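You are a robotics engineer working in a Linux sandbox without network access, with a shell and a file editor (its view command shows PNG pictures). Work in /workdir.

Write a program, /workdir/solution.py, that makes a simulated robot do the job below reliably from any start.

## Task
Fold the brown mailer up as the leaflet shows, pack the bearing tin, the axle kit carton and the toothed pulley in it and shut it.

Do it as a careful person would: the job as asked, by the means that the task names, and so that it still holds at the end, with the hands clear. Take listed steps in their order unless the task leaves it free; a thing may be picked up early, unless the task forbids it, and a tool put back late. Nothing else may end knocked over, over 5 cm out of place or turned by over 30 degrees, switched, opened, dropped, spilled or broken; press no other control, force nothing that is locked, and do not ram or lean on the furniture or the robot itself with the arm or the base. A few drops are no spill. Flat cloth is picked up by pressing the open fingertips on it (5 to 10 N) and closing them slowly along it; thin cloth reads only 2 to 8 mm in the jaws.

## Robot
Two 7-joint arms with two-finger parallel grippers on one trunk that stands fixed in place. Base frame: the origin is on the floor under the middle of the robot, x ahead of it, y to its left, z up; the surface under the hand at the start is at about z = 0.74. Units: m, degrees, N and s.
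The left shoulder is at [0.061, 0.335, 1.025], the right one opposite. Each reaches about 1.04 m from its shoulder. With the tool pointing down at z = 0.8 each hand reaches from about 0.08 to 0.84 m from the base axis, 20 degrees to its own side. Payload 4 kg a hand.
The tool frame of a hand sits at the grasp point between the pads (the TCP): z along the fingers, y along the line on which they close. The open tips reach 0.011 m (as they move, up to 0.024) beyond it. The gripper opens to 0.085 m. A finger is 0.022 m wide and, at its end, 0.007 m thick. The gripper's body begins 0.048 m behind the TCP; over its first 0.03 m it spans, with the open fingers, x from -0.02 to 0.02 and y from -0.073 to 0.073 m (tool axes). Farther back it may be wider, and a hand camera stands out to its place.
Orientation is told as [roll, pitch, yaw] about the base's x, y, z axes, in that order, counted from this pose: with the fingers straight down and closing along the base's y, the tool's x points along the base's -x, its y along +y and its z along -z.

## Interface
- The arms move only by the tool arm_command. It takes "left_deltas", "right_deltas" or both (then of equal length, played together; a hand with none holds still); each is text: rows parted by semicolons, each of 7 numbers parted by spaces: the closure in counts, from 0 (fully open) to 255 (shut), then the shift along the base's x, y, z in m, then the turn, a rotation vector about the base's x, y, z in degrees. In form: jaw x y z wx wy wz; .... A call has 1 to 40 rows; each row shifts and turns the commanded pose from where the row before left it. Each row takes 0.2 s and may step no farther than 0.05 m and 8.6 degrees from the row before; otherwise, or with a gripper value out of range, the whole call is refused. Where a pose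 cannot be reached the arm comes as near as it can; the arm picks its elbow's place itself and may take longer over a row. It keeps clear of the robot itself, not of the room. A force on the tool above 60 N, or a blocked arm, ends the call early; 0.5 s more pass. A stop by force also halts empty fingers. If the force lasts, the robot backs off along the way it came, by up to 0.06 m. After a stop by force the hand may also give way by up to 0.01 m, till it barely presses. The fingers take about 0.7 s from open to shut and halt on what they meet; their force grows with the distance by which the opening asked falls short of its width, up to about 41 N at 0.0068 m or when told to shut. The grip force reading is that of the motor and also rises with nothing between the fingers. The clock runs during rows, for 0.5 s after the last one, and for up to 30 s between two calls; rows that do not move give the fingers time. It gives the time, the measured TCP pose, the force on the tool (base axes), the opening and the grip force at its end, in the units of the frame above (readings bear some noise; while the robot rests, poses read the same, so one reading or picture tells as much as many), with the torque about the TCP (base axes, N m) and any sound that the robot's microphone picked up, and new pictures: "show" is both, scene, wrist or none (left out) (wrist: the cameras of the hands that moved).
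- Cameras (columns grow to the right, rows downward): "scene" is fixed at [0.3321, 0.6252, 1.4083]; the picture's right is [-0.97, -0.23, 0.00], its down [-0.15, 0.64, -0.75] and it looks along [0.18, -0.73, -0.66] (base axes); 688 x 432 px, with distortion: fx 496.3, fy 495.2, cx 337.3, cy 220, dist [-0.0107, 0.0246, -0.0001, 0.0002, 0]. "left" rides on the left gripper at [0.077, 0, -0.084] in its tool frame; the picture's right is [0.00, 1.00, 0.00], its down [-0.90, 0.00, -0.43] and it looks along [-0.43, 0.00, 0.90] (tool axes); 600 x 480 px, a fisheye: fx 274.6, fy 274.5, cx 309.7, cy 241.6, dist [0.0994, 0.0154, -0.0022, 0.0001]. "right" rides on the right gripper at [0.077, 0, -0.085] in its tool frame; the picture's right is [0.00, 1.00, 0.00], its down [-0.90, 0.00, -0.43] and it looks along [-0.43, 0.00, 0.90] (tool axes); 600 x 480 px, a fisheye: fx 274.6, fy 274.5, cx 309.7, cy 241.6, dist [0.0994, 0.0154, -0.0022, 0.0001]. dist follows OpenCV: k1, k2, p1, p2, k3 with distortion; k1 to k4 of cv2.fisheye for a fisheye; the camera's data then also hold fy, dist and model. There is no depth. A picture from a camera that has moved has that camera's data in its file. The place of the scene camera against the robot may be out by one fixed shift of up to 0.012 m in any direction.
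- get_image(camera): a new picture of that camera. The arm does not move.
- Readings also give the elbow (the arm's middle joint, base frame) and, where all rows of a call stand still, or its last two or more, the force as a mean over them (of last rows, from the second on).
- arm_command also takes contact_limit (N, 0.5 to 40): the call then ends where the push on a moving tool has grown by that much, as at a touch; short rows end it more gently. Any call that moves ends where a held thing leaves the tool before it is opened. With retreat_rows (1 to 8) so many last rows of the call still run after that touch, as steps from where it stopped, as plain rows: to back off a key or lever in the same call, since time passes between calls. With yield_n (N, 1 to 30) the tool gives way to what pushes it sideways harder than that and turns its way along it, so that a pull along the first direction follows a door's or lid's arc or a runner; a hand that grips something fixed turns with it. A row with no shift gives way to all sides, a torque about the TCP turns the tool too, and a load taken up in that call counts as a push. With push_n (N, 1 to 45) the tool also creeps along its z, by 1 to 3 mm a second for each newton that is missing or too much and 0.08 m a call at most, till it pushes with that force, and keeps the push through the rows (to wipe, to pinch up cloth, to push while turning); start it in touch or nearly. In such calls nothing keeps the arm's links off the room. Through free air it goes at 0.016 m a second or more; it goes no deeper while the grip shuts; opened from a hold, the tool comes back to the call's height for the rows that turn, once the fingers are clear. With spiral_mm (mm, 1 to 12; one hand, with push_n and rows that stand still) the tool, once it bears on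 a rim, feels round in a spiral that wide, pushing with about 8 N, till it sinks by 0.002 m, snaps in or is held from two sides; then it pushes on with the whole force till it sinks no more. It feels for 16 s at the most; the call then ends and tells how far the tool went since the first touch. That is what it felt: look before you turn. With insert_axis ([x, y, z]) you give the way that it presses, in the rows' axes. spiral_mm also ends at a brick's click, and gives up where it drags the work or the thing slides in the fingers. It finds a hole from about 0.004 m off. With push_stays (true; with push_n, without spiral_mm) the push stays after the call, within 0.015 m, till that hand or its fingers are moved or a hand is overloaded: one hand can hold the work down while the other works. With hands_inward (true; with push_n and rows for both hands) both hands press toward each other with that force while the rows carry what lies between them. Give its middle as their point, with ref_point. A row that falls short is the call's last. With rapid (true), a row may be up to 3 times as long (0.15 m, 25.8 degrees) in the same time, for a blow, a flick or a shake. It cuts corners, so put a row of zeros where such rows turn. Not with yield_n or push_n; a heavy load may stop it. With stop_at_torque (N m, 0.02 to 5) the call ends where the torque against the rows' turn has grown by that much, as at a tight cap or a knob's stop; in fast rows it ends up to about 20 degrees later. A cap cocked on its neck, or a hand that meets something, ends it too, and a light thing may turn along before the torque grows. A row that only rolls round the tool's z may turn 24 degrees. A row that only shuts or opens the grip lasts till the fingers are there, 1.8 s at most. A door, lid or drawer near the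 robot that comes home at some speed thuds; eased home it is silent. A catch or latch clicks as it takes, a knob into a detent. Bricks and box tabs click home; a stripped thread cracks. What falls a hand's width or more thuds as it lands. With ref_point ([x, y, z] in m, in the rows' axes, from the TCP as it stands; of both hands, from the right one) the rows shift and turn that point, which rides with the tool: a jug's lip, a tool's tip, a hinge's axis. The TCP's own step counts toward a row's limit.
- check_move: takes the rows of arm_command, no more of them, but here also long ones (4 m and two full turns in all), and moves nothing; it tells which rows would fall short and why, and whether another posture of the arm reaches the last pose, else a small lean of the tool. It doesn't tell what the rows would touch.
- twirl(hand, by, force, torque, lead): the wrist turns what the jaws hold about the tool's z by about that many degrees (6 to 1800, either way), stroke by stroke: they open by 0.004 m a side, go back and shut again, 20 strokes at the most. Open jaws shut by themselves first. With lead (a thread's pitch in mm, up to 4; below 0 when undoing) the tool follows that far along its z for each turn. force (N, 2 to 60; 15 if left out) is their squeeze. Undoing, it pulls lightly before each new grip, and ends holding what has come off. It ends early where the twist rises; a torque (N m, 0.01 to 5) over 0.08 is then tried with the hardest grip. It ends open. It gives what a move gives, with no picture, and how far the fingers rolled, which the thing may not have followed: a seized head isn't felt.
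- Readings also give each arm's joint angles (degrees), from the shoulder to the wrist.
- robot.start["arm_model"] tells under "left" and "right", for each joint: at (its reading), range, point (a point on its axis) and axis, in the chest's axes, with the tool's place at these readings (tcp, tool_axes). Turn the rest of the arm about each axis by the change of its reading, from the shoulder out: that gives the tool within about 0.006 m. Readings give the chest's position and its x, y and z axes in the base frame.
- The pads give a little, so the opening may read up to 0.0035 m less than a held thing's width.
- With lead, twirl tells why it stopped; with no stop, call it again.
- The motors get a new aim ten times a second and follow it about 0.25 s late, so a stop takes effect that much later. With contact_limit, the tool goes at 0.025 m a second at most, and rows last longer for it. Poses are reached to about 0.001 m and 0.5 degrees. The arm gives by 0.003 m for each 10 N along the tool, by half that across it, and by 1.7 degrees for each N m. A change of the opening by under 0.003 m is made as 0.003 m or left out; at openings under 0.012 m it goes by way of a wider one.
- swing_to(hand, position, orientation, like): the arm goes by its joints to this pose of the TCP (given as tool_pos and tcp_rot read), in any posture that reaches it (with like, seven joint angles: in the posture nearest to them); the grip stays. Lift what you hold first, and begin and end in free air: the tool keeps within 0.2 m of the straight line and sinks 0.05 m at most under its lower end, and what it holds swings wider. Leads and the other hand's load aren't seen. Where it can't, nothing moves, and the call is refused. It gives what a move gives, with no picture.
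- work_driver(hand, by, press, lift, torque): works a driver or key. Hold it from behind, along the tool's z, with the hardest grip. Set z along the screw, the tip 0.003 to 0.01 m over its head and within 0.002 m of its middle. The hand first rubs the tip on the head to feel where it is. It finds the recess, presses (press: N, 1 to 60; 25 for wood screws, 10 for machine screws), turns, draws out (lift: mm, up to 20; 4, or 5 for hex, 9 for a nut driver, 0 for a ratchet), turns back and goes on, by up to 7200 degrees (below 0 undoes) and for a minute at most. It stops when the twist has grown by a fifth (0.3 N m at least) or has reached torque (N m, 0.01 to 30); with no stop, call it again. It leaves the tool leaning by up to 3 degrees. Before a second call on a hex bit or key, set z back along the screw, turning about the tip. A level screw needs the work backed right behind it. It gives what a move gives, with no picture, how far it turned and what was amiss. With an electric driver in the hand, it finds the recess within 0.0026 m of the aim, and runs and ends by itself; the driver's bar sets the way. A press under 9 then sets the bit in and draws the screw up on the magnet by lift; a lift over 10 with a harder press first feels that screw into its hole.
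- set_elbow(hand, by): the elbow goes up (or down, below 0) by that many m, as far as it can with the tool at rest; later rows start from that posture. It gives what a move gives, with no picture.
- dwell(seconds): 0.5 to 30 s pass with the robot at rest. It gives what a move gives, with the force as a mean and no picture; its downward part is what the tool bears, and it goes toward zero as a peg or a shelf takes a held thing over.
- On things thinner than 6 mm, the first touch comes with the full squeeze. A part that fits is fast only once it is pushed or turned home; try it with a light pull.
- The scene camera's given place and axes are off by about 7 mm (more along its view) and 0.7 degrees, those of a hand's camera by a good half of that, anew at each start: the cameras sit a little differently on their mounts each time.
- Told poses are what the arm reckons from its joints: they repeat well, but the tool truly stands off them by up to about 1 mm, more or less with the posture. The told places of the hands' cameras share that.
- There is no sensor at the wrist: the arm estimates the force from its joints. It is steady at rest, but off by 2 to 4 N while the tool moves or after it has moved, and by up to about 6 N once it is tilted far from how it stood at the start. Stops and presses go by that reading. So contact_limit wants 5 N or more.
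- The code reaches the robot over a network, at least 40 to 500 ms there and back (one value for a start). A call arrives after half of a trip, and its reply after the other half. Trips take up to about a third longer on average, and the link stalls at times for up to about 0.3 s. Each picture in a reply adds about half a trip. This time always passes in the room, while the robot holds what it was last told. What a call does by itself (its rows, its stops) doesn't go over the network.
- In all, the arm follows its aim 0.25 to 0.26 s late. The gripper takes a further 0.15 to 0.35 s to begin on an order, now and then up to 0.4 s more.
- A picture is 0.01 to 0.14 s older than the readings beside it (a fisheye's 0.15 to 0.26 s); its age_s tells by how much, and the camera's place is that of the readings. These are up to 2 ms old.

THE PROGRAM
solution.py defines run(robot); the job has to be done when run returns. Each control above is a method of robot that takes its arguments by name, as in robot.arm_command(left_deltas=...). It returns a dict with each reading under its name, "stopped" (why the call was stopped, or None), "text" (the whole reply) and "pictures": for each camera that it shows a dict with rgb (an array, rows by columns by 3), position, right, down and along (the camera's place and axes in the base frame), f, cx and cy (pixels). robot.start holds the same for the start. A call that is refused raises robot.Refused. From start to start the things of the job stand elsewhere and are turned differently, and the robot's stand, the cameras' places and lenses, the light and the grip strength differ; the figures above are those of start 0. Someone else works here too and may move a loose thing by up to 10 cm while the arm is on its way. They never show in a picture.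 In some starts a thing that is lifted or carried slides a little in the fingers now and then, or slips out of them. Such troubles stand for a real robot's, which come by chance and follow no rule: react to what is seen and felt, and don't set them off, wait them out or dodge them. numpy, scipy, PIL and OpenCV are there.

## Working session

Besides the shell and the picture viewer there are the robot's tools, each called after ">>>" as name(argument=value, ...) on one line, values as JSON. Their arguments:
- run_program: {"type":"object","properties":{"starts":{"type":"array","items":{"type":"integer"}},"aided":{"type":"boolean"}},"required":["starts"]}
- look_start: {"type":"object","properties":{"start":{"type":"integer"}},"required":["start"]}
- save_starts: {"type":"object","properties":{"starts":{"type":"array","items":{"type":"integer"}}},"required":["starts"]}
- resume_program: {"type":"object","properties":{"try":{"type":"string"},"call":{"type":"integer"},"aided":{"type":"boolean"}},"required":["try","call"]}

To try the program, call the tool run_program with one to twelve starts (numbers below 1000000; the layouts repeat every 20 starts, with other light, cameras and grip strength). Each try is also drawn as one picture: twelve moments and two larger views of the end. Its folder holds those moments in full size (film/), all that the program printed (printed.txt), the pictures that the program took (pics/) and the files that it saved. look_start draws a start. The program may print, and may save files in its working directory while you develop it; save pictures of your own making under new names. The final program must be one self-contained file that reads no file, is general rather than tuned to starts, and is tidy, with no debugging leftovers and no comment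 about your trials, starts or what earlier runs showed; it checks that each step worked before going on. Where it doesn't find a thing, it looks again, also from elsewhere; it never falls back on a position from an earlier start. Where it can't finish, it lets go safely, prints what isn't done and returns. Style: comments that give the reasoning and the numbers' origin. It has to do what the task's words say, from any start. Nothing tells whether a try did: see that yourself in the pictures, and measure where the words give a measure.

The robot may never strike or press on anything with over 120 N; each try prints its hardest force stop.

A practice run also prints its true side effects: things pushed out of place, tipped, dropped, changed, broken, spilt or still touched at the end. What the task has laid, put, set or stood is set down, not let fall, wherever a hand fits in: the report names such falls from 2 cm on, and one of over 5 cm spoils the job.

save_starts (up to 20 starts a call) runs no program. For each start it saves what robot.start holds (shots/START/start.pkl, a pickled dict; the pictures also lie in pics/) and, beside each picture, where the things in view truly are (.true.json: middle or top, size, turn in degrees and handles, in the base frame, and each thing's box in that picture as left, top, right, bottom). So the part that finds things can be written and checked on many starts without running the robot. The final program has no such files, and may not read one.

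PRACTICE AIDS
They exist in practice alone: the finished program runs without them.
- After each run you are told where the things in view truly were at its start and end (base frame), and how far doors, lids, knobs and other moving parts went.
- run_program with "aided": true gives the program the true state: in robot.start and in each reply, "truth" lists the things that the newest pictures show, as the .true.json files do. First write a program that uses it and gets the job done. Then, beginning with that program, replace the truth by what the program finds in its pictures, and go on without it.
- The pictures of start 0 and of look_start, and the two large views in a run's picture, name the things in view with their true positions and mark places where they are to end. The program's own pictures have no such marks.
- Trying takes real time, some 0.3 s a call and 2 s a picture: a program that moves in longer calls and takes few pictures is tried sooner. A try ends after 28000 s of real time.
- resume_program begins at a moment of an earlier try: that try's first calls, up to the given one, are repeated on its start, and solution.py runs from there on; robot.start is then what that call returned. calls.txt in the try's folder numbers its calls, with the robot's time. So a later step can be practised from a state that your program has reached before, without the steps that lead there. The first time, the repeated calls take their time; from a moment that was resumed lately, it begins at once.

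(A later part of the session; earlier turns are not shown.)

```bash
cd /workdir; sed -n 330,630p src/p5_job.py; cat src/main_dev.py src/build.sh
```

```text
    def take_ear(self, e):
        """The right hand lifts the right ear of an end wall and grips it, as a handle for the wall."""
        for _ in range(3):
            self.hold_down(LEFT, pressing(-38, e * 88, W - 0.5 * U, U, 40.0))
            self.look(wall(e))
            self.lift_flap(RIGHT, lambda a: ear_lift(e, a))
            self.go(RIGHT, ear_grip(e, 0, 88, 36, 12), ear_grip(e, 0, 80, 36, 4), *[ear_grip(e, 0)] * 3)
            self.withdraw(LEFT)
            if self.arms.gap(RIGHT) > CARD / 2:
                return
            self.go(RIGHT, *[ear_grip(e, 0, 80, 36)] * 2)
            self.withdraw(RIGHT)
        raise Trouble('the ear of the %s could not be lifted' % wall(e))

    def raise_wall(self, e):
        """Card springs back to about 0.58 of the angle it was held at, so the wall is held at 146 degrees."""
        self.withdraw(*SIDE)
        self.look()
        self.take_ear(e)
        self.go(LEFT, flap_hold(LEFT).raised_to(60))
        self.press(LEFT, flap_hold(LEFT), 22)
        self.go(RIGHT, *[ear_grip(e, a) for a in np.linspace(0, 146, 31)])
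        self.arms.wait(20)
        self.go(RIGHT, *[ear_grip(e, a) for a in np.linspace(146, 88, 13)])
        self.box.angles.update({wall(e): 88, ear(LEFT, e): -8})
        self.withdraw(LEFT)
        self.look(hands=[LEFT])
        grip = self.told(RIGHT)
        self.arms.move({RIGHT: [grip.in_base(self.workplace).slow(12)]})
        self.box.frame = self.workplace
        self.go(RIGHT, *[grip.with_gap(30)] * 2, grip.with_gap(30).drawn_back(80))
        self.withdraw(RIGHT)
        self.look(wall(e), ear(LEFT, e), ear(RIGHT, e))
        if self.box.angles[wall(e)] < 68:
            raise Trouble('the %s does not stay up' % wall(e))

    def fold_ear(self, k, e):
        """Pushed nearly flat on its wall and held, an ear springs back to a little over 90 degrees."""
        angles = self.box.angles
        for attempt in range(3):
            first = angles[wall(e)]
            start = ear_push(k, e, first, -10, 14)
            self.go(k, start.drawn_back(75).raised_to(140), start.drawn_back(75), start.slow(25))
            # The push also takes the wall back to about 72 degrees.
            stroke = np.linspace(-10, 168 + 5 * attempt, 24)
            poses = [ear_push(k, e, np.interp(a, [90, 160], [first, min(first, 74)]), a) for a in stroke]
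            self.go(k, *poses)
            self.arms.wait(10)
            self.go(k, *poses[:10:-1], poses[11].drawn_back(90))
            angles.update({wall(e): min(first, 74), ear(k, e): 95})
            self.withdraw(k)
            self.look(wall(e), ear(k, e))
            if angles[ear(k, e)] > 84:
                return
        raise Trouble('the %s does not stay in' % ear(k, e))

    def true_back_wall(self, k):
        """Under 84 degrees an ear's corner stands so high that a side wall cannot be rolled over it."""
        angles = self.box.angles
        for top in (94, 97, 100):
            if angles[wall(BACK)] > 84:
                return
            first = angles[wall(BACK)] - 4
            start = back_nudge(k, first, 8)
            beside = start.shifted(110 * k * U + 10 * W)
            self.go(k, beside.raised_to(160), beside, start.slow(25), *[back_nudge(k, a) for a in np.linspace(first, top, 8)])
            self.arms.wait(2)
            print('nudge', self.felt(k).tip - self.told(k).tip, self.arms.force(k))
            end = back_nudge(k, 80)
            self.go(k, end.slow(8), beside.slow(30))
            angles[wall(BACK)] = 87
            self.withdraw(k)
            self.look(wall(BACK))
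        if angles[wall(BACK)] < 82:
            raise Trouble('the back wall does not stand upright')

    def fold_ears(self, k):
        self.hold_down(-k, flap_hold(-k))
        for e in END:
            self.look(wall(e))
            self.fold_ear(k, e)
        if k == LEFT:
            self.true_back_wall(k)
        self.withdraw(-k)

    def take_front_wall(self, k):
        """Grips the front wall as it leans and sets it upright."""
        angles = self.box.angles
        for _ in range(4):
            ready = front_grip(k, angles[wall(FRONT)], 34)
            self.go(k, ready.drawn_back(60).raised_to(140), *[ready.drawn_back(60)] * 2)
            self.arms.settle(k)
            if self.look() > 4:
                continue
            self.go(k, ready.slow(20), *[front_grip(k, angles[wall(FRONT)])] * 3)
            if CARD / 2 < self.arms.gap(k) < 2 * CARD:
                self.go(k, *[front_grip(k, a) for a in np.linspace(angles[wall(FRONT)], 84, 4)])
                angles[wall(FRONT)] = 84
                return
            self.go(k, ready, ready, ready.drawn_back(60))
            self.withdraw(k)
            self.look(wall(FRONT))
        raise Trouble('the front wall could not be gripped')

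    def pinch_side(self, k):
        """Closes the fingers on both walls, low down, so that the tabs scrape over the base to their slots."""
        for lean, gap, w, u in ((4, 48, 24, 92), (0, 38, 14, 92), (0, 28, 14, 92), (0, 20, 14, 91), (0, 0, 14, 84)):
            self.go(k, *[side_pinch(k, lean, w, gap, u)] * 2)
        for _ in range(4):
            self.arms.wait(0.5)
            print('pinch', self.arms.gap(k))
            if self.arms.gap(k) < 4 * CARD:
                return
            # The tabs have jammed on the base. Rocking the hand outward lifts the inner wall off it.
            self.go(k, *[side_pinch(k, -6, 14, 26, 92)] * 2)
            self.go(k, *[side_pinch(k, -6, 14, 0, 81)] * 2, *[side_pinch(k, a, 15, 0, 83) for a in (-2, 2, 6, 9, 4, 0)])

    def roll_side(self, k):
        """Raises an outer side wall, rolls the inner one over the ears and presses its tabs into the slots."""
        self.look(*map(wall, END))
        self.take_front_wall(-k)
        hold, scoop = front_grip(-k, 84), side_scoop(k)
        # Tipped by 8.5 degrees, the box lifts the far end of the flap by 45 mm.
        self.go_both({-k: [tipping(-k, hold, a) for a in np.linspace(1, 8.5, 5)],
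                      k: [scoop.drawn_back(55).raised_to(130), scoop.drawn_back(55)]})
        self.go(k, scoop.slow(10), scoop)
        self.go_both({-k: [tipping(-k, hold, a) for a in (6, 4, 2, 0)] + [hold.shifted(-2 * W)],
                      k: [side_fork(k, 40, 0).with_gap(0).slow(6)]})
        self.eyes.peek()
        self.go(k, *[side_fork(k, 40, 0)] * 4,
                *[side_fork(k, a, b) for a, b in zip(range(40, 90, 7), (2, 5, 8, 10, 12, 13, 14, 15))],
                *[side_fork(k, 90, b) for b in (25, 35, 45, 55, 65, 75, 83, 90)],
                *[side_pinch(k, lean, w) for lean, w in ((32, 46), (24, 44), (16, 42), (9, 37))])
        self.eyes.peek()
        self.arms.heard = ''
        self.pinch_side(k)
        pinched = self.arms.gap(k)
        self.eyes.peek()
        hold = front_grip(-k, 90)
        self.go(-k, hold.shifted(-2 * W).slow(3))
        top = pressing(k * 84, -6, W + 0.1 * k * U, -V, w=73)
        self.go(k, *[side_pinch(k, 0, 14, 30, 100)] * 2, side_pinch(k, 0, 100, 30, 100), *[top.shifted(25 * W)] * 2)
        self.eyes.peek()
        off = self.press(k, top, 18)
        print('side', pinched, off, self.arms.heard)
        self.box.angles.update(dict.fromkeys(side_panels(k) + [ear(k, e) for e in END] + [wall(FRONT)], 90))
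        self.withdraw(k)
        self.go(-k, hold, *[front_grip(-k, 90, 30)] * 2)
        self.withdraw(-k)
        self.look(*map(wall, END))
        if 'click' not in self.arms.heard:
            raise Trouble('the tabs of the %s side wall did not click home' % SIDE[k])

    # ------------------------------------------------------------ packing and shutting

    def put_in(self, item):
        """Carries a thing low to the side of the box, lifts it over the wall and sets it down in its slot."""
        slot = SLOTS[item.name]
        k, grasp = self.pick(item, slot.forward)
        shut = self.arms.told[k]
        R = rot(V, -np.sign(slot.u) * slot.inward) @ axes(W - V * tan(slot.forward), -V)
        # The thing is tilted with the hand; its lower edge is to end 1 mm over the floor.
        centre = np.array([slot.u, slot.v, CARD + 1 + item.width / 2 * sin(slot.inward) + item.height / 2])
        there = Pose(centre + R @ shut.R.T @ (shut.tip - item.frame.origin - W * item.height / 2), R, shut.gap)
        # It comes down clear of its neighbour and of the wall, and is slid the last 7 mm.
        down = there.shifted(-7 * V + 1.5 * W)
        above = down.drawn_back(88)
        beside = above._replace(tip=np.array([k * 190, -25, 42]))
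        lost = self.arms.move({k: [shut.shifted(28 * W).slow(14), beside.in_base(self.box.frame).slow(30)]}, carrying=True)
        if not lost and self.holds(k, item):
            self.look(hands=[-k])
            way = [beside.raised_to(above.tip[2]), above, down.drawn_back(25).slow(21), down.slow(8), there.slow(3)]
            lost = self.go(k, *way, carrying=True)
        loose = self.told(k).with_gap(item.width + 6)
        self.go(k, loose, loose, loose.drawn_back(max(10, 115 - loose.tip[2])).slow(20))
        self.withdraw(k)

    def lies_inside(self, item):
        """Looks straight down into the box, and notes where the thing lies in it."""
        k = -int(np.sign(SLOTS[item.name].u))
        self.go(k, *[overlooking(k)] * 2)
        views = self.eyes.pictures([k])
        self.withdraw(k)
        spot = self.eyes.spot_item(item, views, CARD)
        if spot is None or any(abs(self.box.frame.to_local(spot)[:2]) > (EAR_CREASE, BACK_CREASE)):
            return False
        if not self.eyes.find_item(item, views, CARD):
            item.frame = item.frame._replace(x=spot[0], y=spot[1])
        return True

    def pack(self, item):
        slot = SLOTS[item.name]
        for _ in range(5):
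            self.put_in(item)
            self.look()
            if self.lies_inside(item):
                break
            self.search(item)
        else:
            raise Trouble('the %s did not get into the box' % item.name)
        item.packed = True
        # A thing that slid in the fingers may lie in another's slot, or where a wing or the tuck flap comes down.
        for _ in range(3):
            u, v, _ = self.box.frame.to_local(item.frame.origin)
            print(item.name, 'lies at %.1f %.1f' % (u, v))
            if np.hypot(u - slot.u, v - slot.v) < 9:
                return
            start = pressing(u, v, W - U * (u + slot.u) / 250 - V * (max(v, slot.v) + 15) / 130, -V, w=CARD + item.height)
            self.drag(LEFT if u > 0 else RIGHT, start, start.tip + (slot.u - u) * U + (slot.v - v) * V)
            self.look()
            self.lies_inside(item)

    def fold_wing(self, k, gap):
        """One finger sweeps the wing round, then the hand closes on wing and lid."""
        angles = dict(self.box.angles)
        behind = wing_push(k, angles, 0, 16)
        self.go(k, behind.drawn_back(70).raised_to(150), behind.drawn_back(70), behind.slow(25),
                *[wing_push(k, angles, a) for a in range(0, 136, 9)])
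        self.go(k, *[lid_grip(k, angles, g, u).slow(4) for g, u in ((48, 46), (36, 48), (24, 52), (gap, 55), (gap, 55))])

    def shut(self):
        angles = self.box.angles
        for _ in range(4):
            self.look('lid')
            self.go(RIGHT, *[wall_pinch(RIGHT, 40).raised_to(140)] * 2)
            if self.look(hands=[LEFT]) < 4:
                break
        self.go(RIGHT, wall_pinch(RIGHT, 40).slow(20), *[wall_pinch(RIGHT)] * 2)
        self.look('lid', hands=[LEFT])
        self.fold_wing(LEFT, 0)
        print('wing gap', self.arms.gap(LEFT))
        angles[wing(LEFT)] = 180
        self.go(RIGHT, *[wall_pinch(RIGHT, 30)] * 2)
        self.withdraw(RIGHT)
        self.eyes.peek()
        self.fold_wing(RIGHT, 12)
        self.arms.wait(6)
        self.go(RIGHT, *[lid_grip(RIGHT, angles, g, u).slow(4) for g, u in ((24, 52), (40, 50), (60, 45))],
                *[wing_push(RIGHT, angles, a) for a in range(135, 80, -9)], wing_push(RIGHT, angles, 88).drawn_back(100))
        angles[wing(RIGHT)] = 95
        self.withdraw(RIGHT)
        self.eyes.peek()
        self.close_lid()

    def close_lid(self):
        angles = self.box.angles

        def at(lid):
            return {**angles, 'lid': lid}

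        self.go(LEFT, *[lid_grip(LEFT, at(a)) for a in np.linspace(angles['lid'], 45, 9)])
        angles['lid'] = 45
        start = tuck_push(RIGHT, angles, 0, 45, 15)
        self.go(RIGHT, self.told(RIGHT).raised_to(250), start.raised_to(250), start,
                *[tuck_push(RIGHT, angles, a, np.interp(a, [40, 108], [45, 38])) for a in np.linspace(0, 108, 13)])
        stages = ((50, 109, 37), (55, 110, 35), (59, 110, 32), (63, 110, 30), (66, 108, 28), (68, 107, 26))
        self.go_both({LEFT: [lid_grip(LEFT, at(a)) for a, _, _ in stages],
                      RIGHT: [tuck_push(RIGHT, at(a), t, q) for a, t, q in stages]})
        angles.update({'lid': 68, 'tuck flap': 107})
        away = tuck_push(RIGHT, angles, 107, 26, 14)
        self.go(RIGHT, away.slow(7), away.shifted(45 * W), lid_press(RIGHT, angles, 25), lid_press(RIGHT, angles).slow(8))
        self.eyes.peek()
        loose = lid_grip(LEFT, angles, 14).shifted(4 * outer_face('lid', angles, 0, 0)[1])
        self.go(LEFT, loose, loose, loose.drawn_back(70).slow(8))
        self.withdraw(LEFT)
        self.go(RIGHT, *[lid_press(RIGHT, at(a)) for a in np.linspace(68, 90, 8)])
        self.go(RIGHT, *[self.told(RIGHT)] * 5, push_n=10)
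        self.arms.settle(RIGHT)
        print('lid', self.felt(RIGHT).tip, self.arms.force(RIGHT), self.arms.heard[-30:])
        angles.update({'lid': 90, 'tuck flap': 90, wing(LEFT): 95})
        self.withdraw(RIGHT)
        self.arms.wait(5)
        self.look('lid')

    def steps(self):
        """The leaflet's order."""
        yield 'find the things', self.survey
        yield 'lay the blank square', self.square_up
        for e in END:
            yield 'raise the ' + wall(e), lambda: self.raise_wall(e)
        for k in SIDE:
            yield 'fold the %s ears in' % SIDE[k], lambda: self.fold_ears(k)
        for k in SIDE:
            yield 'roll the %s side wall in' % SIDE[k], lambda: self.roll_side(k)
        for item in self.items:
            yield 'pack the ' + item.name, lambda: self.pack(item)
        yield 'shut the lid', self.shut


def distance_to_item(item, point):
    """From a point of the table to the outline of a thing."""
    along, across = np.abs(item.frame.to_local(point)[:2])
    if item.is_round:
        return np.hypot(along, across) - item.width / 2
    return np.hypot(max(0, along - item.length / 2), max(0, across - item.width / 2))


# ---------------------------------------------------------------- DEV wrapper
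import pickle, sys, traceback
np.set_printoptions(precision=1, suppress=True, linewidth=200)
def short(k): return ''.join(w[0] for w in k.split()).upper() if ' ' in k else k
LOG = open('log.txt', 'w'); JOINTS = open('joints.txt', 'w'); say = print
def print(*a, **k): say(*a, file=LOG, flush=True, **k)
class Counted:
    def __init__(s, robot, n): s.r, s.n, s.start, s.Refused, s.T, s.seen = robot, n, robot.start, robot.Refused, {}, {}; s.upd(robot.start)
    def upd(s, r):
        seen = {t['name'].replace('brown mailer ', ''): t for t in r.get('truth', []) or []}; s.T.update(seen); s.seen.update(seen)
    def __getattr__(s, name):
        def call(**kw):
            r = getattr(s.r, name)(**kw); s.n += 1; s.upd(r); s.t = r.get('time_s', 0)
            if r.get('stopped') or 'out of reach' in r['text']: print('  #%d STOP %s' % (s.n, tag()), (r.get('stopped') or '')[:70] if 'left the tool' in r['text'] else r['text'][:1100].replace('\n', '; '))
            if 'left_elbow' in r: say(s.n, name, tag(), *[np.int32(np.round(np.array(r[h + x]) * f)) for h in ('left', 'right') for x, f in (('_joint angles', 1), ('_elbow', 1000), ('_wrist_force', 1))], file=JOINTS, flush=True)
            return r
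        return call
def tag():
    f = sys._getframe(2); t = []
    while f and f.f_code.co_name != 'run':
        if f.f_code.co_name not in ('look', 'follow_mailer', '<lambda>', '<genexpr>', 'move', 'go', 'go_both', 'call', 'log', 'peek', '<listcomp>'): t.append(f.f_code.co_name)
        f = f.f_back
    return '<'.join(t[:2])
def tf(t): return Frame(1000 * t['centre'][0], 1000 * t['centre'][1], t['yaw'])
RealEyes = Eyes
class Eyes(RealEyes):
    old = {}
    def pictures(s, hands=SIDE):
        s.robot.seen = {}; return RealEyes.pictures(s, hands)
    def log(s, what):
        S = s.robot.seen; A = s.box.angles; now = {k: (round(A[k]), round(S[k]['now']) if k in S else None) for k in A}
        ch = {k: a for k, a in now.items() if abs(a[0] - s.old.get(k, (0, 0))[0]) > 2 or a[1] is not None and abs(a[1] - (s.old.get(k, (0, 0))[1] or 0)) > 2}
        s.old = {**s.old, **ch}; m = S.get('brown mailer')
        print('#%d %s %s' % (s.robot.n, tag(), what), '(%.0f %.0f %.0f)' % s.box.frame, 'err %.1f %.1f %.1f' % tuple(np.array(s.box.frame) - tf(m)) + (' TILT%d' % m['tilt'] if m['tilt'] else '') if m else '',
              ' '.join('%s=%d' % (short(k), a) + ('' if b is None else '/%d' % b) for k, (a, b) in ch.items()))
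    def peek(s):
        if s.robot.T: s.pictures(); s.robot.get_image(camera='scene'); s.log('peek')
    def survey(s, views):
        ok = RealEyes.survey(s, views); print('survey', ok, s.table_edge, s.leaflet_x, np.array(s.fitness) * 100, *s.mounts.values())
        if ok: s.log('')
        return ok
    def follow_mailer(s, views, creases):
        b = dict(frame=tuple(s.box.frame), angles=dict(s.box.angles), creases=creases, hands=[v.hand for v in views], seen=s.robot.seen)
        ok = RealEyes.follow_mailer(s, views, creases); s.log('%s%.0f%%' % ('' if ok else 'LOST ', 100 * s.fitness)); LOOKS[s.robot.n] = b
        return ok
    def find_item(s, item, views, floor=0.0):
        before = item.frame; ok = RealEyes.find_item(s, item, views, floor); t = s.robot.seen.get(item.name)
        if sys._getframe(1).f_code.co_name != 'look' or ok and norm(before.origin - item.frame.origin) > 12:
            print('#%d %s' % (s.robot.n, tag()), item.name[:4], '(%.0f %.0f %.0f)' % item.frame if ok else 'NOT FOUND', '' if not t else 'true (%.0f %.0f %.0f)' % tf(t) + (' z%.0f tilt%d' % (1000 * t['centre'][2], t['tilt'])) * bool(t['tilt'] or t['centre'][2] > .753))
        return ok
LOOKS = {}
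def state(job):
    return dict(frame=job.box.frame and tuple(map(float, job.box.frame)), angles={k: float(a) for k, a in job.box.angles.items()}, mounts={k: m.tolist() for k, m in job.eyes.mounts.items()},
                bounds=[x and float(x) for x in (job.eyes.table_edge, job.eyes.leaflet_x)], items=[(i.frame and tuple(map(float, i.frame)), i.packed) for i in job.items],
                workplace=job.workplace and tuple(map(float, job.workplace)), call=job.eyes.robot.n, t=job.arms.reading['time_s'])
def run(robot):
    if 'left_tool_pos' not in robot.start: robot.start.update(robot.dwell(seconds=0.5))
    FIRST, LAST, STATE = min(PLANS, key=lambda p: abs(p[2]['t'] - robot.start['time_s']) if p[2] else 0)
    job = Job(Counted(robot, STATE['call'] if STATE else 0)); states = {}
    if STATE:
        job.box.frame, job.workplace = Frame(*STATE['frame']), Frame(*STATE['workplace']); job.box.angles.update(STATE['angles'])
        job.eyes.mounts = {k: np.array(m) for k, m in STATE['mounts'].items()}; job.eyes.table_edge, job.eyes.leaflet_x = STATE['bounds']
        for i, (f, p) in zip(job.items, STATE['items']): i.frame, i.packed = Frame(*f), p
    try:
        for i, (name, step) in enumerate(job.steps()):
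            if FIRST <= i <= LAST:
                states[i] = state(job); print('==', i, name, 't=%.0f call=%d' % (job.arms.reading['time_s'], job.eyes.robot.n))
                job.attempt(step) if hasattr(job, 'attempt') else step()
        states[LAST + 1] = state(job); print('DONE t=%.0f' % job.arms.reading['time_s']); say('DONE')
    except Exception as t:
        print('TROUBLE', t, [job.arms.reading[h + '_joint angles'] for h in ('left', 'right')], traceback.format_exc()[-900:] if not isinstance(t, Trouble) else '')
        say('TROUBLE in', name, str(t)[:100]); job.eyes.pictures(); robot.get_image(camera='scene')
    pickle.dump(dict(states=states, looks=LOOKS, last=state(job)), open('log.pkl', 'wb'))
#!/bin/bash
# build.sh [first:last[:RUNDIR] ...] : dev build (real eyes + logging to log.txt); RUNDIR gives the state to resume from
cd /workdir/src; (cat p1_shape.py p2_arms.py p3_eyes.py p4_moves.py p5_job.py; python3 - "$@" <<'P'
import pickle,sys
P=[]
for a in sys.argv[1:] or ['0:99']:
    f,l,*r=a.split(':'); s=None
    if r:
        s=pickle.load(open('/workdir/runs/%s/log.pkl'%r[0],'rb'))['states'][int(f)]
        s['t']=float(open('/workdir/runs/%s/calls.txt'%r[0]).read().split('\n%d '%s['call'])[1].split()[0]); print(r[0],'resume at call',s['call'],s['t'],file=sys.stderr)
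    P.append((int(f),int(l),s))
print('PLANS=',P)
P
cat main_dev.py) > ../solution.py; python3 -m py_compile ../solution.py
```

```bash
cd /workdir; cat src/p3_eyes.py
```

```text
# ---------------------------------------------------------------- the pictures

MATCH = 0.15  # a right fit leaves under a tenth of the card unexplained, a wrong one a third
PIXEL = 1 / 275  # about what one pixel of a hand's camera spans, in radians


def square(n):
    return np.ones((n, n), np.uint8)


def grown(mask, n):
    return cv2.dilate(np.uint8(mask), square(n)) > 0


def opened(mask, n):
    return cv2.morphologyEx(np.uint8(mask), cv2.MORPH_OPEN, square(n)) > 0


def blobs(mask, least):
    """The connected parts of a mask that have at least that many pixels, the largest first."""
    _, labels, stats, _ = cv2.connectedComponentsWithStats(np.uint8(mask))
    areas = stats[1:, cv2.CC_STAT_AREA]
    return [labels == i + 1 for i in np.argsort(-areas) if areas[i] >= least]


def thinned(rows, most):
    return rows[np.linspace(0, len(rows) - 1, most).astype(int)] if len(rows) > most else rows


class View:
    """A picture from a hand's fisheye camera, its pixels sorted by colour.

    Colours are log ratios of red and blue to green, counted from the table's own, which takes out
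    the light and the camera's cast. Card is warmer than the table by about 0.8 (red minus blue).
    """

    def __init__(self, hand, picture, error):
        self.hand, self.lens = hand, picture
        self.told_at = 1000 * np.array(picture['position'])
        self.told_R = np.stack([picture[axis] for axis in ('right', 'down', 'along')], 1)
        self.mount(error)
        rgb = cv2.GaussianBlur(np.float32(picture['rgb']), (0, 0), 0.7) + 4
        self.pixels = np.moveaxis(np.indices(rgb.shape[:2])[::-1], 0, -1)
        red, blue, light = np.log(rgb[..., 0] / rgb[..., 1]), np.log(rgb[..., 2] / rgb[..., 1]), rgb.mean(2)
        x, y = np.moveaxis(self.on_plane(self.pixels)[..., :2], -1, 0)
        grey = (abs(x - 500) < 150) & (abs(y) < 600) & (abs(red - blue + 0.1) < 0.3) & (abs(red + blue) < 0.3) & (light > 70)
        if grey.sum() < 500:
            grey = light >= np.median(light)
        self.red, self.blue = red - np.median(red[grey]), blue - np.median(blue[grey])
        self.light = light / np.median(light[grey])
        self.warmth, self.chroma = self.red - self.blue, np.hypot(self.red, self.blue)
        self.hue = np.degrees(np.arctan2(self.blue, self.red))
        self.glare = rgb.min(2) > 240
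        self.card = (self.warmth > 0.45) & (abs(self.hue + 50) < 18) & (self.light > 0.12)
        self.table = opened((self.chroma < 0.16) & (self.light > 0.5), 3)

    def mount(self, error):
        """Moves the camera from its told place: a shift and a turn along its own axes."""
        self.at = self.told_at + self.told_R @ error[:3]
        self.R = self.told_R @ Rotation.from_rotvec(np.radians(error[3:])).as_matrix()

    def bent(self, angle):
        return angle * np.polyval([*self.lens['dist'][::-1], 1], angle ** 2)

    def project(self, points):
        x, y, z = np.moveaxis((points - self.at) @ self.R, -1, 0)
        aside = np.hypot(x, y) + 1e-9
        scale = self.bent(np.minimum(np.arctan2(aside, z), 1.5)) / aside
        return np.stack([self.lens['f'] * x * scale + self.lens['cx'], self.lens['fy'] * y * scale + self.lens['cy']], -1)

    def rays(self, pixels):
        """Unit vectors in the camera's axes."""
        x, y = (pixels[..., 0] - self.lens['cx']) / self.lens['f'], (pixels[..., 1] - self.lens['cy']) / self.lens['fy']
        aside, angles = np.hypot(x, y) + 1e-9, np.linspace(0, 1.5, 300)
        angle = np.interp(aside, self.bent(angles), angles)
        return np.stack([x / aside * np.sin(angle), y / aside * np.sin(angle), np.cos(angle)], -1)

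    def on_plane(self, pixels, height=0.0):
        """Where these pixels' rays come down to that height over the table; far off if they never do."""
        rays = self.rays(pixels) @ self.R.T
        return self.at + rays * (TABLE + height - self.at[2]) / np.minimum(rays[..., 2:], -1e-3)

    def sample(self, image, points):
        """The image's values where these points show, and 0 outside the picture."""
        column, row = np.moveaxis(np.round(self.project(points)).astype(int), -1, 0)
        inside = (column >= 0) & (column < image.shape[1]) & (row >= 0) & (row < image.shape[0])
        return np.where(inside, image[row * inside, column * inside], 0)

    def trace(self, near, far):
        """Finds card against the table between these x; beyond, the floor and the leaflet's drawings are brown too."""
        x, y = np.moveaxis(self.on_plane(self.pixels)[..., :2], -1, 0)
        zone = (x > near) & (x < far) & (abs(y) < 560)
        card = opened(self.card & zone, 3)
        table = sum(blobs(self.table & zone, 600), np.zeros_like(zone))  # but not what shows through the slots
        self.verdict = card.astype(np.int8) - table
        probes = self.pixels[::8, ::8][self.verdict[::8, ::8] != 0]
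        self.probes, self.probe_is_card = self.rays(probes), card[probes[:, 1], probes[:, 0]]
        level, between = self.warmth - 0.36, grown(card, 7) & grown(table, 7) & zone
        outline = []
        for step in ((0, 1), (1, 0)):
            beside = np.roll(level, (-step[1], -step[0]), (0, 1))
            crossing = between & (level * beside < 0)
            outline.append(self.pixels[crossing] + np.outer(level[crossing] / (level - beside)[crossing], step))
        self.outline = self.rays(thinned(np.vstack(outline), 700))
        return self


# ---------------------------------------------------------------- matching the mailer to pictures

def slab(outline):
    return np.array([(u, v, w) for w in (0, CARD) for u, v in outline], float)


SLABS = {name: slab(panel.outline) for name, panel in PANELS.items()}
FIRST_CORNER = np.cumsum([0] + [len(corners) for corners in SLABS.values()])


def corners_at(angles):
    """The corners of all panels in one array, in the mailer's frame."""
    return np.vstack([SLABS[name] @ R.T + t for name in PANELS for R, t in [placing(name, angles)]])


def normals(a, b):
    n = np.cross(a, b)
    return n / np.linalg.norm(n, axis=-1, keepdims=True)


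def nearest_edges(view, corners, rays):
    """How many pixels each ray passes outside the mailer's silhouette, and the two corners of the edge it is nearest.

    Each panel is convex, so it shows as a convex cone; the mailer is the union of those cones.
    """
    seen = (corners - view.at) @ view.R
    distance, edges = np.full(len(rays), np.inf), np.zeros((len(rays), 2), int)
    for first, last in zip(FIRST_CORNER, FIRST_CORNER[1:]):
        own = seen[first:last]
        flat = own @ axes(-own.mean(0), np.array([0.6, 0.8, 1e-3]))
        ring = first + cv2.convexHull(np.float32(flat[:, :2] / np.maximum(flat[:, 2:], 1)), returnPoints=False).ravel()
        pairs = np.stack([np.roll(ring, -1), ring], 1)
        outside = rays @ normals(seen[pairs[:, 0]], seen[pairs[:, 1]]).T / PIXEL
        nearer = outside.max(1) < distance
        distance[nearer], edges[nearer] = outside.max(1)[nearer], pairs[outside.argmax(1)[nearer]]
    return distance, edges


def mismatch(views, corners):
    """The area in which pictures and model disagree about what is card, as a part of the card's area."""
    wrong = 0
    for view in views:
        distance, _ = nearest_edges(view, corners, view.probes)
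        wrong += np.sum(np.where(view.probe_is_card, distance, -distance) > 2)
    return wrong / max(1, sum(view.probe_is_card.sum() for view in views))


def fit_outline(views, model, guess, spread):
    """The parameters for which model(parameters), the mailer's corners, best follows the traced outlines.

    Gauss-Newton with weights that shut out points ever nearer the silhouette, so that a hand in
    the way does no harm. `spread` tells how far each parameter may reasonably be from its guess.
    """
    def residuals(values, edges):
        corners, parts = model(values), []
        for view, pairs in zip(views, edges):
            seen = (corners - view.at) @ view.R
            # The traced outline runs 0.7 pixels inside the card's true edge.
            parts.append(np.sum(view.outline * normals(seen[pairs[:, 0]], seen[pairs[:, 1]]), 1) / PIXEL + 0.7)
        return np.concatenate(parts)

    values = np.array(guess, float)
    for reach_px in (24, 16, 12, 8, 6, 5, 4, 3, 3, 2.5, 2.5):
        corners = model(values)
        edges = [nearest_edges(view, corners, view.outline)[1] for view in views]
        off = residuals(values, edges)
        slope = np.stack([residuals(values + 0.01 * step, edges) - off for step in np.eye(len(values))], 1) / 0.01
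        weight = np.maximum(0, 1 - (off / reach_px) ** 2) ** 2 / 10  # some ten neighbours err together
        prior = 1 / np.square(spread)
        values -= np.linalg.solve(slope.T * weight @ slope + np.diag(prior), slope.T * weight @ off + prior * (values - guess))
    model(values)
    return values


def lattice(panel):
    outline = np.float32(panel.outline)
    return np.reshape([(u, v, CARD) for u in range(-220, 221, 22) for v in range(-110, 290, 22)
                       if cv2.pointPolygonTest(outline, (u, v), False) > 0], (-1, 3))


def likely_places(views, angles, xs, ys, yaws):
    """Of a grid of places, a few distinct ones at which most of the mailer would show as card."""
    spots = np.vstack([lattice(panel) @ R.T + t for name, panel in PANELS.items() for R, t in [placing(name, angles)]])
    origins = np.array([(x, y, TABLE) for x in xs for y in ys], float)
    scores = np.array([sum(view.sample(view.verdict, origins[:, None] + spots @ rot(W, yaw).T).sum(1) for view in views)
                       for yaw in yaws])
    places = []
    for turn, origin in zip(*np.unravel_index(np.argsort(-scores, axis=None)[:300], scores.shape)):
        place = Frame(*origins[origin, :2], yaws[turn])
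        if all(place.apart(other) > 50 for other in places):
            places.append(place)
    return places[:4]


# ---------------------------------------------------------------- the things to pack in pictures

def coloured_blobs(view, item):
    """The pixels of each patch in the thing's colour. Glare may turn much of the carton pale or white."""
    tint = (abs(wrap(view.hue - item.hue)) < 20) & (view.light > 0.15)
    strong = opened(tint & (view.chroma > (0.18 if item.is_round else 0.5)), 2)
    if strong.sum() < 25:
        return []
    patch = tint & (view.chroma > 0.45 * np.median(view.chroma[strong]))  # about halfway across a blurred edge
    if not item.is_round:
        patch |= opened(tint & (view.chroma > 0.12) & (view.light > 1.1) | view.glare, 3)
    joined = cv2.morphologyEx(np.uint8(opened(patch, 2)), cv2.MORPH_CLOSE, square(7))
    return [view.pixels[blob] for blob in blobs(joined, 80) if np.sum(blob & strong) > 25]


def sighting(view, item, floor):
    """Where the thing lies if this picture shows all of its top, else None.

    Its shaded sides may or may not pass for its colour, so it is placed by the edges of its top
    that face away from the camera.
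    """
    for pixels in coloured_blobs(view, item):
        points = view.on_plane(pixels, floor + item.height)
        (x, y), size, yaw = cv2.minAreaRect(np.float32(points[:, :2]))
        away = np.array([x, y, TABLE]) - view.at
        frame = Frame(x, y, np.degrees(np.arctan2(away[1], away[0])) if item.is_round else yaw + 90 * (size[0] < size[1]))
        local, slant = frame.to_local(points)[:, :2], (away @ frame.R)[:2] / -away[2]
        half, allowed = np.array([item.length, item.width]) / 2, 3 + 2 * PIXEL * norm(away)
        extra = local.max(0) - local.min(0) - 2 * half
        whole = (pixels.min(0) > 2).all() and (pixels.max(0) < view.pixels[-1, -1] - 2).all()
        if whole and norm(slant) < 1.4 and all(extra > -allowed) and all(extra < allowed + item.height * abs(slant)):
            middle = (local.max(0) + local.min(0) + extra * np.clip(4 * slant, -1, 1)) / 2
            return Frame(*frame.to_base([*middle, 0])[:2], frame.yaw)
    return None


class Eyes:
    """Keeps the mailer and the things to pack up to date from the hands' cameras."""

    def __init__(self, robot, box):
        self.robot, self.box = robot, box
        self.mounts = {k: np.zeros(6) for k in SIDE}
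        self.table_edge = self.leaflet_x = None

    def pictures(self, hands=SIDE):
        return [View(k, self.robot.get_image(camera=SIDE[k])['pictures'][SIDE[k]], self.mounts[k]) for k in hands]

    def find_bounds(self, views):
        """Finds the table's front edge and the nearest point of the leaflet's foot."""
        xs, ys = np.arange(100, 900, 4.0), np.arange(-500, 501, 4.0)
        grid = np.stack([*np.meshgrid(xs, ys, indexing='ij'), np.full((len(xs), len(ys)), TABLE)], -1)
        table = sum(view.sample(view.table, grid) for view in views) > 0
        self.table_edge = xs[np.argmax(table.mean(1) > 0.5)]
        # The leaflet's white is warmer than the table by 0.16; two cameras must agree on it.
        paper = sum(view.sample((abs(view.warmth - 0.19) < 0.09) & (view.light > 1.0), grid) for view in views) > 1
        parts = blobs(opened(paper & (grid[..., 0] > self.table_edge + 350), 2), 150)
        self.leaflet_x = min([xs[-1]] + [grid[part][:, 0].min() - 8 for part in parts])

    def traced(self, views):
        return [view.trace(self.table_edge + 6, self.leaflet_x) for view in views]

    def survey(self, views):
        """Finds the flat blank anywhere on the table, and from it how the cameras sit on their mounts."""
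        def model(values):
            for view in views:
                view.mount(values[3:9] if view.hand == RIGHT else values[9:])
            return Frame(*values[:3]).to_base(flat)

        self.find_bounds(views)
        self.traced(views)
        flat = corners_at({})
        for place in likely_places(views[-2:], {}, np.arange(self.table_edge + 60, 680, 20), np.arange(-300, 301, 20), np.arange(-180, 180, 8)):
            # The task gives the cameras' errors: some 4 mm, more along the view, and 0.4 degrees in all.
            values = fit_outline(views, model, [*place] + [0] * 12, [50, 50, 20] + [4, 4, 8, 0.3, 0.3, 0.3] * 2)
            self.fitness = [mismatch([view], model(values)) for view in views]
            if max(self.fitness) < MATCH:
                self.box.frame, self.mounts = Frame(*values[:3]), {RIGHT: values[3:9], LEFT: values[9:]}
                return True
        return False

    def find_item(self, item, views, floor=0.0):
        """Takes the thing's place from the nearest camera that shows all of it."""
        found = [(norm(frame.origin - view.at), frame) for view in views for frame in [sighting(view, item, floor)] if frame]
        if found:
            item.frame = min(found)[1]
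        return bool(found)

    def spot_item(self, item, views, floor=0.0):
        """The middle of the largest patch in the thing's colour: rough, but it does for a thing partly hidden."""
        patches = [(len(pixels), view.on_plane(pixels, floor + item.height).mean(0).tolist())
                   for view in views for pixels in coloured_blobs(view, item)]
        patches = [(size, spot) for size, spot in patches if self.table_edge < spot[0] < self.leaflet_x and abs(spot[1]) < 620]
        return np.array(max(patches)[1]) if patches else None

    def match(self, views, frame, creases):
        """The mailer's place and creases that best fit the pictures, from a guess of the place."""
        def corners(frame, angles):
            return frame.to_base(corners_at(angles))

        def refined(frame, angles):
            values = fit_outline(views, lambda values: corners(Frame(*values[:3]), {**angles, **dict(zip(spread, values[3:]))}),
                                 [*frame] + [angles[name] for name in spread], [20, 20, 10, *spread.values()])
            return Frame(*values[:3]), {**angles, **dict(zip(spread, values[3:]))}

        angles = self.box.angles
        spread = dict.fromkeys(creases, 10)
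        if angles[wall(BACK)] > 30:  # the lid is up in the air, where it may have been brushed
            spread = {**dict.fromkeys(['lid', 'tuck flap', *map(wing, SIDE), *map(wall, END)], 2), **spread}
        frame, angles = refined(frame, angles)
        for name in creases:  # a crease may be too far off for the fit to find it
            def cost(angle):
                return mismatch(views, corners(frame, {**angles, name: angle})) + abs(angle - angles[name]) / 1e4

            best = min([angles[name], *range(-20, 131, 8)], key=cost)
            if best != angles[name]:
                frame, angles = refined(frame, {**angles, name: best})
        return mismatch(views, corners(frame, angles)), frame, angles

    def follow_mailer(self, views, creases):
        """Updates the mailer's place and these creases. If it isn't where it was, 15 cm around are searched."""
        self.traced(views)
        x, y, yaw = self.box.frame
        best = self.match(views, self.box.frame, creases)
        if best[0] > MATCH / 3:
            around = np.arange(-150, 151, 12)
            for place in likely_places(views, self.box.angles, x + around, y + around, yaw + np.arange(-48, 49, 6))[:2]:
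                best = min(best, self.match(views, place, creases), key=lambda found: found[0])
        self.fitness = best[0]
        if best[0] > MATCH:
            return False
        self.box.frame = best[1]
        self.box.angles.update(best[2])
        return True
```

```bash
cd /workdir; for r in 033_start19 032_start4 031_start3; do echo == $r; cat runs/$r/log.txt | cut -c1-260; ls runs/$r/pics | tr '\n' ' '; echo; done; cat runs/033_start19/joints.txt | tail -32 | cut -c1-220
```

```text
== 033_start19
== 6 roll the right side wall in t=433 call=161
#163 roll_side 0% (475 0 -91) err -1.3 0.4 0.1 BW=85 FW=70 RBE=94/93 RFE=95/98 LBE=96 LFE=95/99
#166 take_front_wall<roll_side 0% (476 1 -91) err -0.2 0.6 -0.2 FW=70/70 LBE=96/98
#174 roll_side peek (476 1 -91) err -0.2 0.6 -0.2 BW=85/82 FW=84/84 ROW=0/23 RWT=0/7 RIW=0/6
#178 roll_side peek (476 1 -91) err -0.2 0.6 -0.2 RBE=94/96 ROW=0/90 RWT=0/80 RIW=0/38
pinch 9.2
#187 roll_side peek (476 1 -91) err -0.2 -1.4 -0.2 RBE=94/90 RFE=95/90 RWT=0/70 RIW=0/110
#192 roll_side peek (476 1 -91) err -1.2 0.6 -0.2 FW=84/90
side 9.2 -1.167319160810905 
#199 roll_side 0% (475 1 -91) err -0.7 0.9 -0.1 BW=82 FW=90 RBE=90/90 RFE=90/90 ROW=90/90 RWT=90/75 RIW=90/105
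TROUBLE the tabs of the right side wall did not click home [[-51.9, 55.8, -65.6, 107.5, 5.7, 43.0, 87.1], [16.8, 41.0, 45.1, 113.8, 112.0, -82.9, -24.6]] 
199_right.json 199_right.png 200_left.json 200_left.png 202_right.json 202_right.png 203_left.json 203_left.png 210_right.json 210_right.png 211_left.json 211_left.png 212_scene.json 212_scene.png 214_right.json 214_right.png 215_left.json 215_left.png 216_scene.json 216_scene.png 223_right.json 223_right.png 224_left.json 224_left.png 225_scene.json 225_scene.png 228_right.json 228_right.png 229_left.json 229_left.png 230_scene.json 230_scene.png 236_right.json 236_right.png 237_left.json 237_left.png 238_right.json 238_right.png 239_left.json 239_left.png 240_scene.json 240_scene.png 
== 032_start4
== 5 fold the left ears in t=358 call=122
#125 hold_down<fold_ears 0% (464 -2 -90) err 0.2 0.2 -0.2 BW=65 FW=70 RBE=94/95 RFE=92/98 LBE=-8 LFE=-8/-8
#129 fold_ears 0% (465 -1 -90) err -0.1 0.4 -0.2 LBE=-8/-8
#136 fold_ear<fold_ears 0% (465 0 -90) err 0.6 0.4 -0.1 BW=60 lid=3 RLW=3/0 LBE=93
#138 fold_ears 0% (465 0 -90) err 0.7 0.5 -0.1 
#145 fold_ear<fold_ears 0% (466 1 -90) err 0.1 0.1 -0.4 LFE=95/101
nudge [ 0.5  0.3 -0.3] [2.9 0.3 1.4]
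#151 true_back_wall<fold_ears 0% (466 1 -90) err 0.7 0.1 -0.3 BW=85 RLW=0/0
DONE t=461
158_right.json 158_right.png 159_left.json 159_left.png 163_right.json 163_right.png 164_left.json 164_left.png 171_right.json 171_right.png 172_left.json 172_left.png 173_right.json 173_right.png 174_left.json 174_left.png 181_right.json 181_right.png 182_left.json 182_left.png 188_right.json 188_right.png 189_left.json 189_left.png 
== 031_start3
== 3 raise the front wall t=144 call=67
#70 raise_wall 0% (469 -0 -90) err 0.1 -0.1 -0.3 BW=85 LBE=-8/-8
#73 hold_down<take_ear 0% (469 0 -90) err 0.1 0.3 -0.4 BW=85/85
#77 take_ear<raise_wall 1% (469 -1 -90) err 0.2 -0.0 -0.3 
edge 0.0 [ 5.1 -0.   0.7] [-0.6 -7.5  3.5]
  #83 STOP withdraw<take_ear stopped in row 3 (left hand): the held thing left the tool; the comman
#92 raise_wall 0% (471 -1 -90) err 0.7 0.3 -0.3 TILT1 BW=82 FW=88/87 LFE=-8/-6
#97 raise_wall 0% (470 -0 -91) err -0.2 -0.1 0.3 
DONE t=216
086_left.json 086_left.png 088_right.json 088_right.png 089_left.json 089_left.png 092_right.json 092_right.png 093_left.json 093_left.png 096_right.json 096_right.png 097_left.json 097_left.png 116_left.json 116_left.png 121_right.json 121_right.png 122_left.json 122_left.png 
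164 arm_command take_front_wall<roll_side [ 38  20  -2 134 -30   1 -96] [ 177  245 1420] [0 2 0] [  9  37  32 114 115 -75 -27] [ 316 -295 1357] [-2  1  1]
167 arm_command take_front_wall<roll_side [ 31  32 -12 131 -28 -10 -96] [ 253  221 1383] [1 1 1] [  9  37  32 114 115 -75 -27] [ 316 -295 1357] [-2  1  1]
168 arm_command take_front_wall<roll_side [ 27  33  -6 118 -27  17 -94] [ 266  231 1378] [1 2 0] [  9  37  32 114 115 -75 -27] [ 316 -295 1357] [-2  1  1]
169 arm_command roll_side [  6  35 -25 122 -33  11 -82] [ 300  309 1370] [2 1 0] [-13  51  17 109 118 -71  74] [ 379 -409 1287] [0 0 0]
170 arm_command roll_side [  6  35 -25 122 -33  11 -82] [ 300  309 1370] [2 1 0] [-10  55  14 111 112 -65  77] [ 399 -394 1265] [-1  0  0]
171 arm_command roll_side [ 27  33  -6 118 -28  17 -94] [ 267  229 1377] [0 2 4] [-15  58  10 109 112 -75  80] [ 405 -427 1245] [-1 -1  0]
175 arm_command roll_side [ 28  33  -6 118 -28  18 -94] [ 265  227 1377] [1 2 4] [ 50  42  33 103 136 -45   8] [ 249 -118 1335] [-1 -1  4]
179 arm_command pinch_side<roll_side [ 28  33  -5 118 -28  17 -94] [ 265  227 1377] [1 1 4] [ 53  45  36 101 139 -46   3] [ 245  -93 1320] [-2  0  4]
180 arm_command pinch_side<roll_side [ 28  33  -5 118 -28  18 -94] [ 265  227 1377] [0 2 2] [ 56  48  38 100 141 -47  -1] [ 241  -75 1306] [-1 -1  2]
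181 arm_command pinch_side<roll_side [ 28  33  -5 118 -28  17 -94] [ 265  227 1377] [1 2 3] [ 56  48  38 100 142 -47   0] [ 243  -76 1306] [ 1 -2  2]
182 arm_command pinch_side<roll_side [ 28  33  -6 118 -28  17 -94] [ 265  228 1377] [0 2 2] [ 56  47  38 100 142 -46   0] [ 241  -77 1309] [2 0 0]
183 arm_command pinch_side<roll_side [ 28  33  -6 118 -28  17 -94] [ 266  228 1378] [1 5 4] [ 55  47  38 101 142 -46   1] [ 242  -80 1310] [ 1 -4  3]
184 dwell wait<pinch_side [ 28  33  -6 118 -28  17 -94] [ 265  228 1378] [0 5 3] [ 55  47  38 101 142 -46   1] [ 242  -80 1310] [ 1 -4  4]
188 arm_command roll_side [ 26  35  -4 112 -27  27 -95] [ 279  227 1369] [-1  5  6] [ 55  47  38 101 142 -46   1] [ 242  -79 1310] [ 1 -4  3]
189 arm_command roll_side [ 27  35  -4 112 -27  28 -95] [ 279  226 1368] [2 1 3] [ 54  37  41 101 144 -53   1] [ 214 -126 1360] [ 0 -1  0]
193 arm_command press<roll_side [ 27  35  -4 112 -27  28 -95] [ 279  226 1368] [1 3 4] [ 53  39  39 102 142 -51   3] [ 224 -120 1350] [-1  1  2]
194 arm_command press<roll_side [ 26  35  -4 112 -27  27 -95] [ 280  227 1368] [2 2 3] [ 53  39  39 102 142 -50   4] [ 227 -119 1349] [-4 -1 17]
195 arm_command withdraw<roll_side [ 27  35  -4 112 -27  28 -95] [ 280  226 1368] [1 2 1] [ 17  41  45 114 112 -83 -25] [ 330 -256 1339] [-1 -1 -2]
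196 arm_command roll_side [ 26  35  -4 112 -27  28 -95] [ 280  227 1369] [0 1 0] [ 17  41  45 114 112 -83 -25] [ 330 -256 1339] [-1 -1 -2]
197 arm_command withdraw<roll_side [-52  56 -66 108   6  43  87] [ 265  607 1266] [ 2  2 -1] [ 17  41  45 114 112 -83 -25] [ 329 -256 1340] [-1  0 -1]
```

```bash
cd /workdir; cat dev/looks.py | head -30; cat > /tmp/sh.py <<'E'
import sys,cv2,numpy as np
# sheet out.png cols scale files...
out,cols,sc=sys.argv[1],int(sys.argv[2]),float(sys.argv[3]); ims=[]
for f in sys.argv[4:]:
    crop=None
    if '@' in f: f,c=f.split('@'); crop=list(map(int,c.split(',')))
    im=cv2.imread(f)
    if crop: im=im[crop[1]:crop[3],crop[0]:crop[2]]
    W=int(600*sc);H=int(480*sc); s=min(W/im.shape[1],H/im.shape[0]); im=cv2.resize(im,None,fx=s,fy=s,interpolation=cv2.INTER_CUBIC if s>1 else cv2.INTER_AREA)
    c=np.zeros((H,W,3),np.uint8); c[:im.shape[0],:im.shape[1]]=im[:H,:W]; cv2.putText(c,f.split('/')[-1][:-4],(4,16),0,.5,(0,255,255),1); ims.append(c)
while len(ims)%cols: ims.append(np.zeros_like(ims[0]))
cv2.imwrite(out,np.vstack([np.hstack(ims[i:i+cols]) for i in range(0,len(ims),cols)]))
E
cp /tmp/sh.py dev/sh.py; P=runs/033_start19/pics; python3 dev/sh.py /tmp/a.png 3 0.9 $P/214_right.png $P/215_left.png $P/223_right.png $P/224_left.png $P/228_right.png $P/237_left.png
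```

```text
"""sheet of look_NNN.pkl pictures: looks.py out cols scale run:n:k ..."""
import sys,pickle,cv2,numpy as np
def sheet(ims,out,cols,sc):
    T=[]
    for name,a in ims:
        a=cv2.resize(a,(int(600*sc),int(a.shape[0]*600*sc/a.shape[1])),interpolation=cv2.INTER_AREA)
        b=np.zeros((int(480*sc),int(600*sc),3),np.uint8); b[:a.shape[0]]=a[:b.shape[0]]
        cv2.putText(b,name,(3,14),0,0.45,(0,255,255),1); T.append(b)
    while len(T)%cols: T.append(T[0]*0)
    cv2.imwrite(out,np.vstack([np.hstack(T[i:i+cols]) for i in range(0,len(T),cols)]))
if __name__=='__main__':
    import glob
    ims=[]
    for s in sys.argv[4:]:
        r,n,k=s.split(':'); d=pickle.load(open(glob.glob('/workdir/runs/%03d_*/look_%03d.pkl'%(int(r),int(n)))[0],'rb'))
        ims.append((s,dict(d['pics'])[int(k)]['rgb'][...,::-1]))
    sheet(ims,sys.argv[1],int(sys.argv[2]),float(sys.argv[3]))
```

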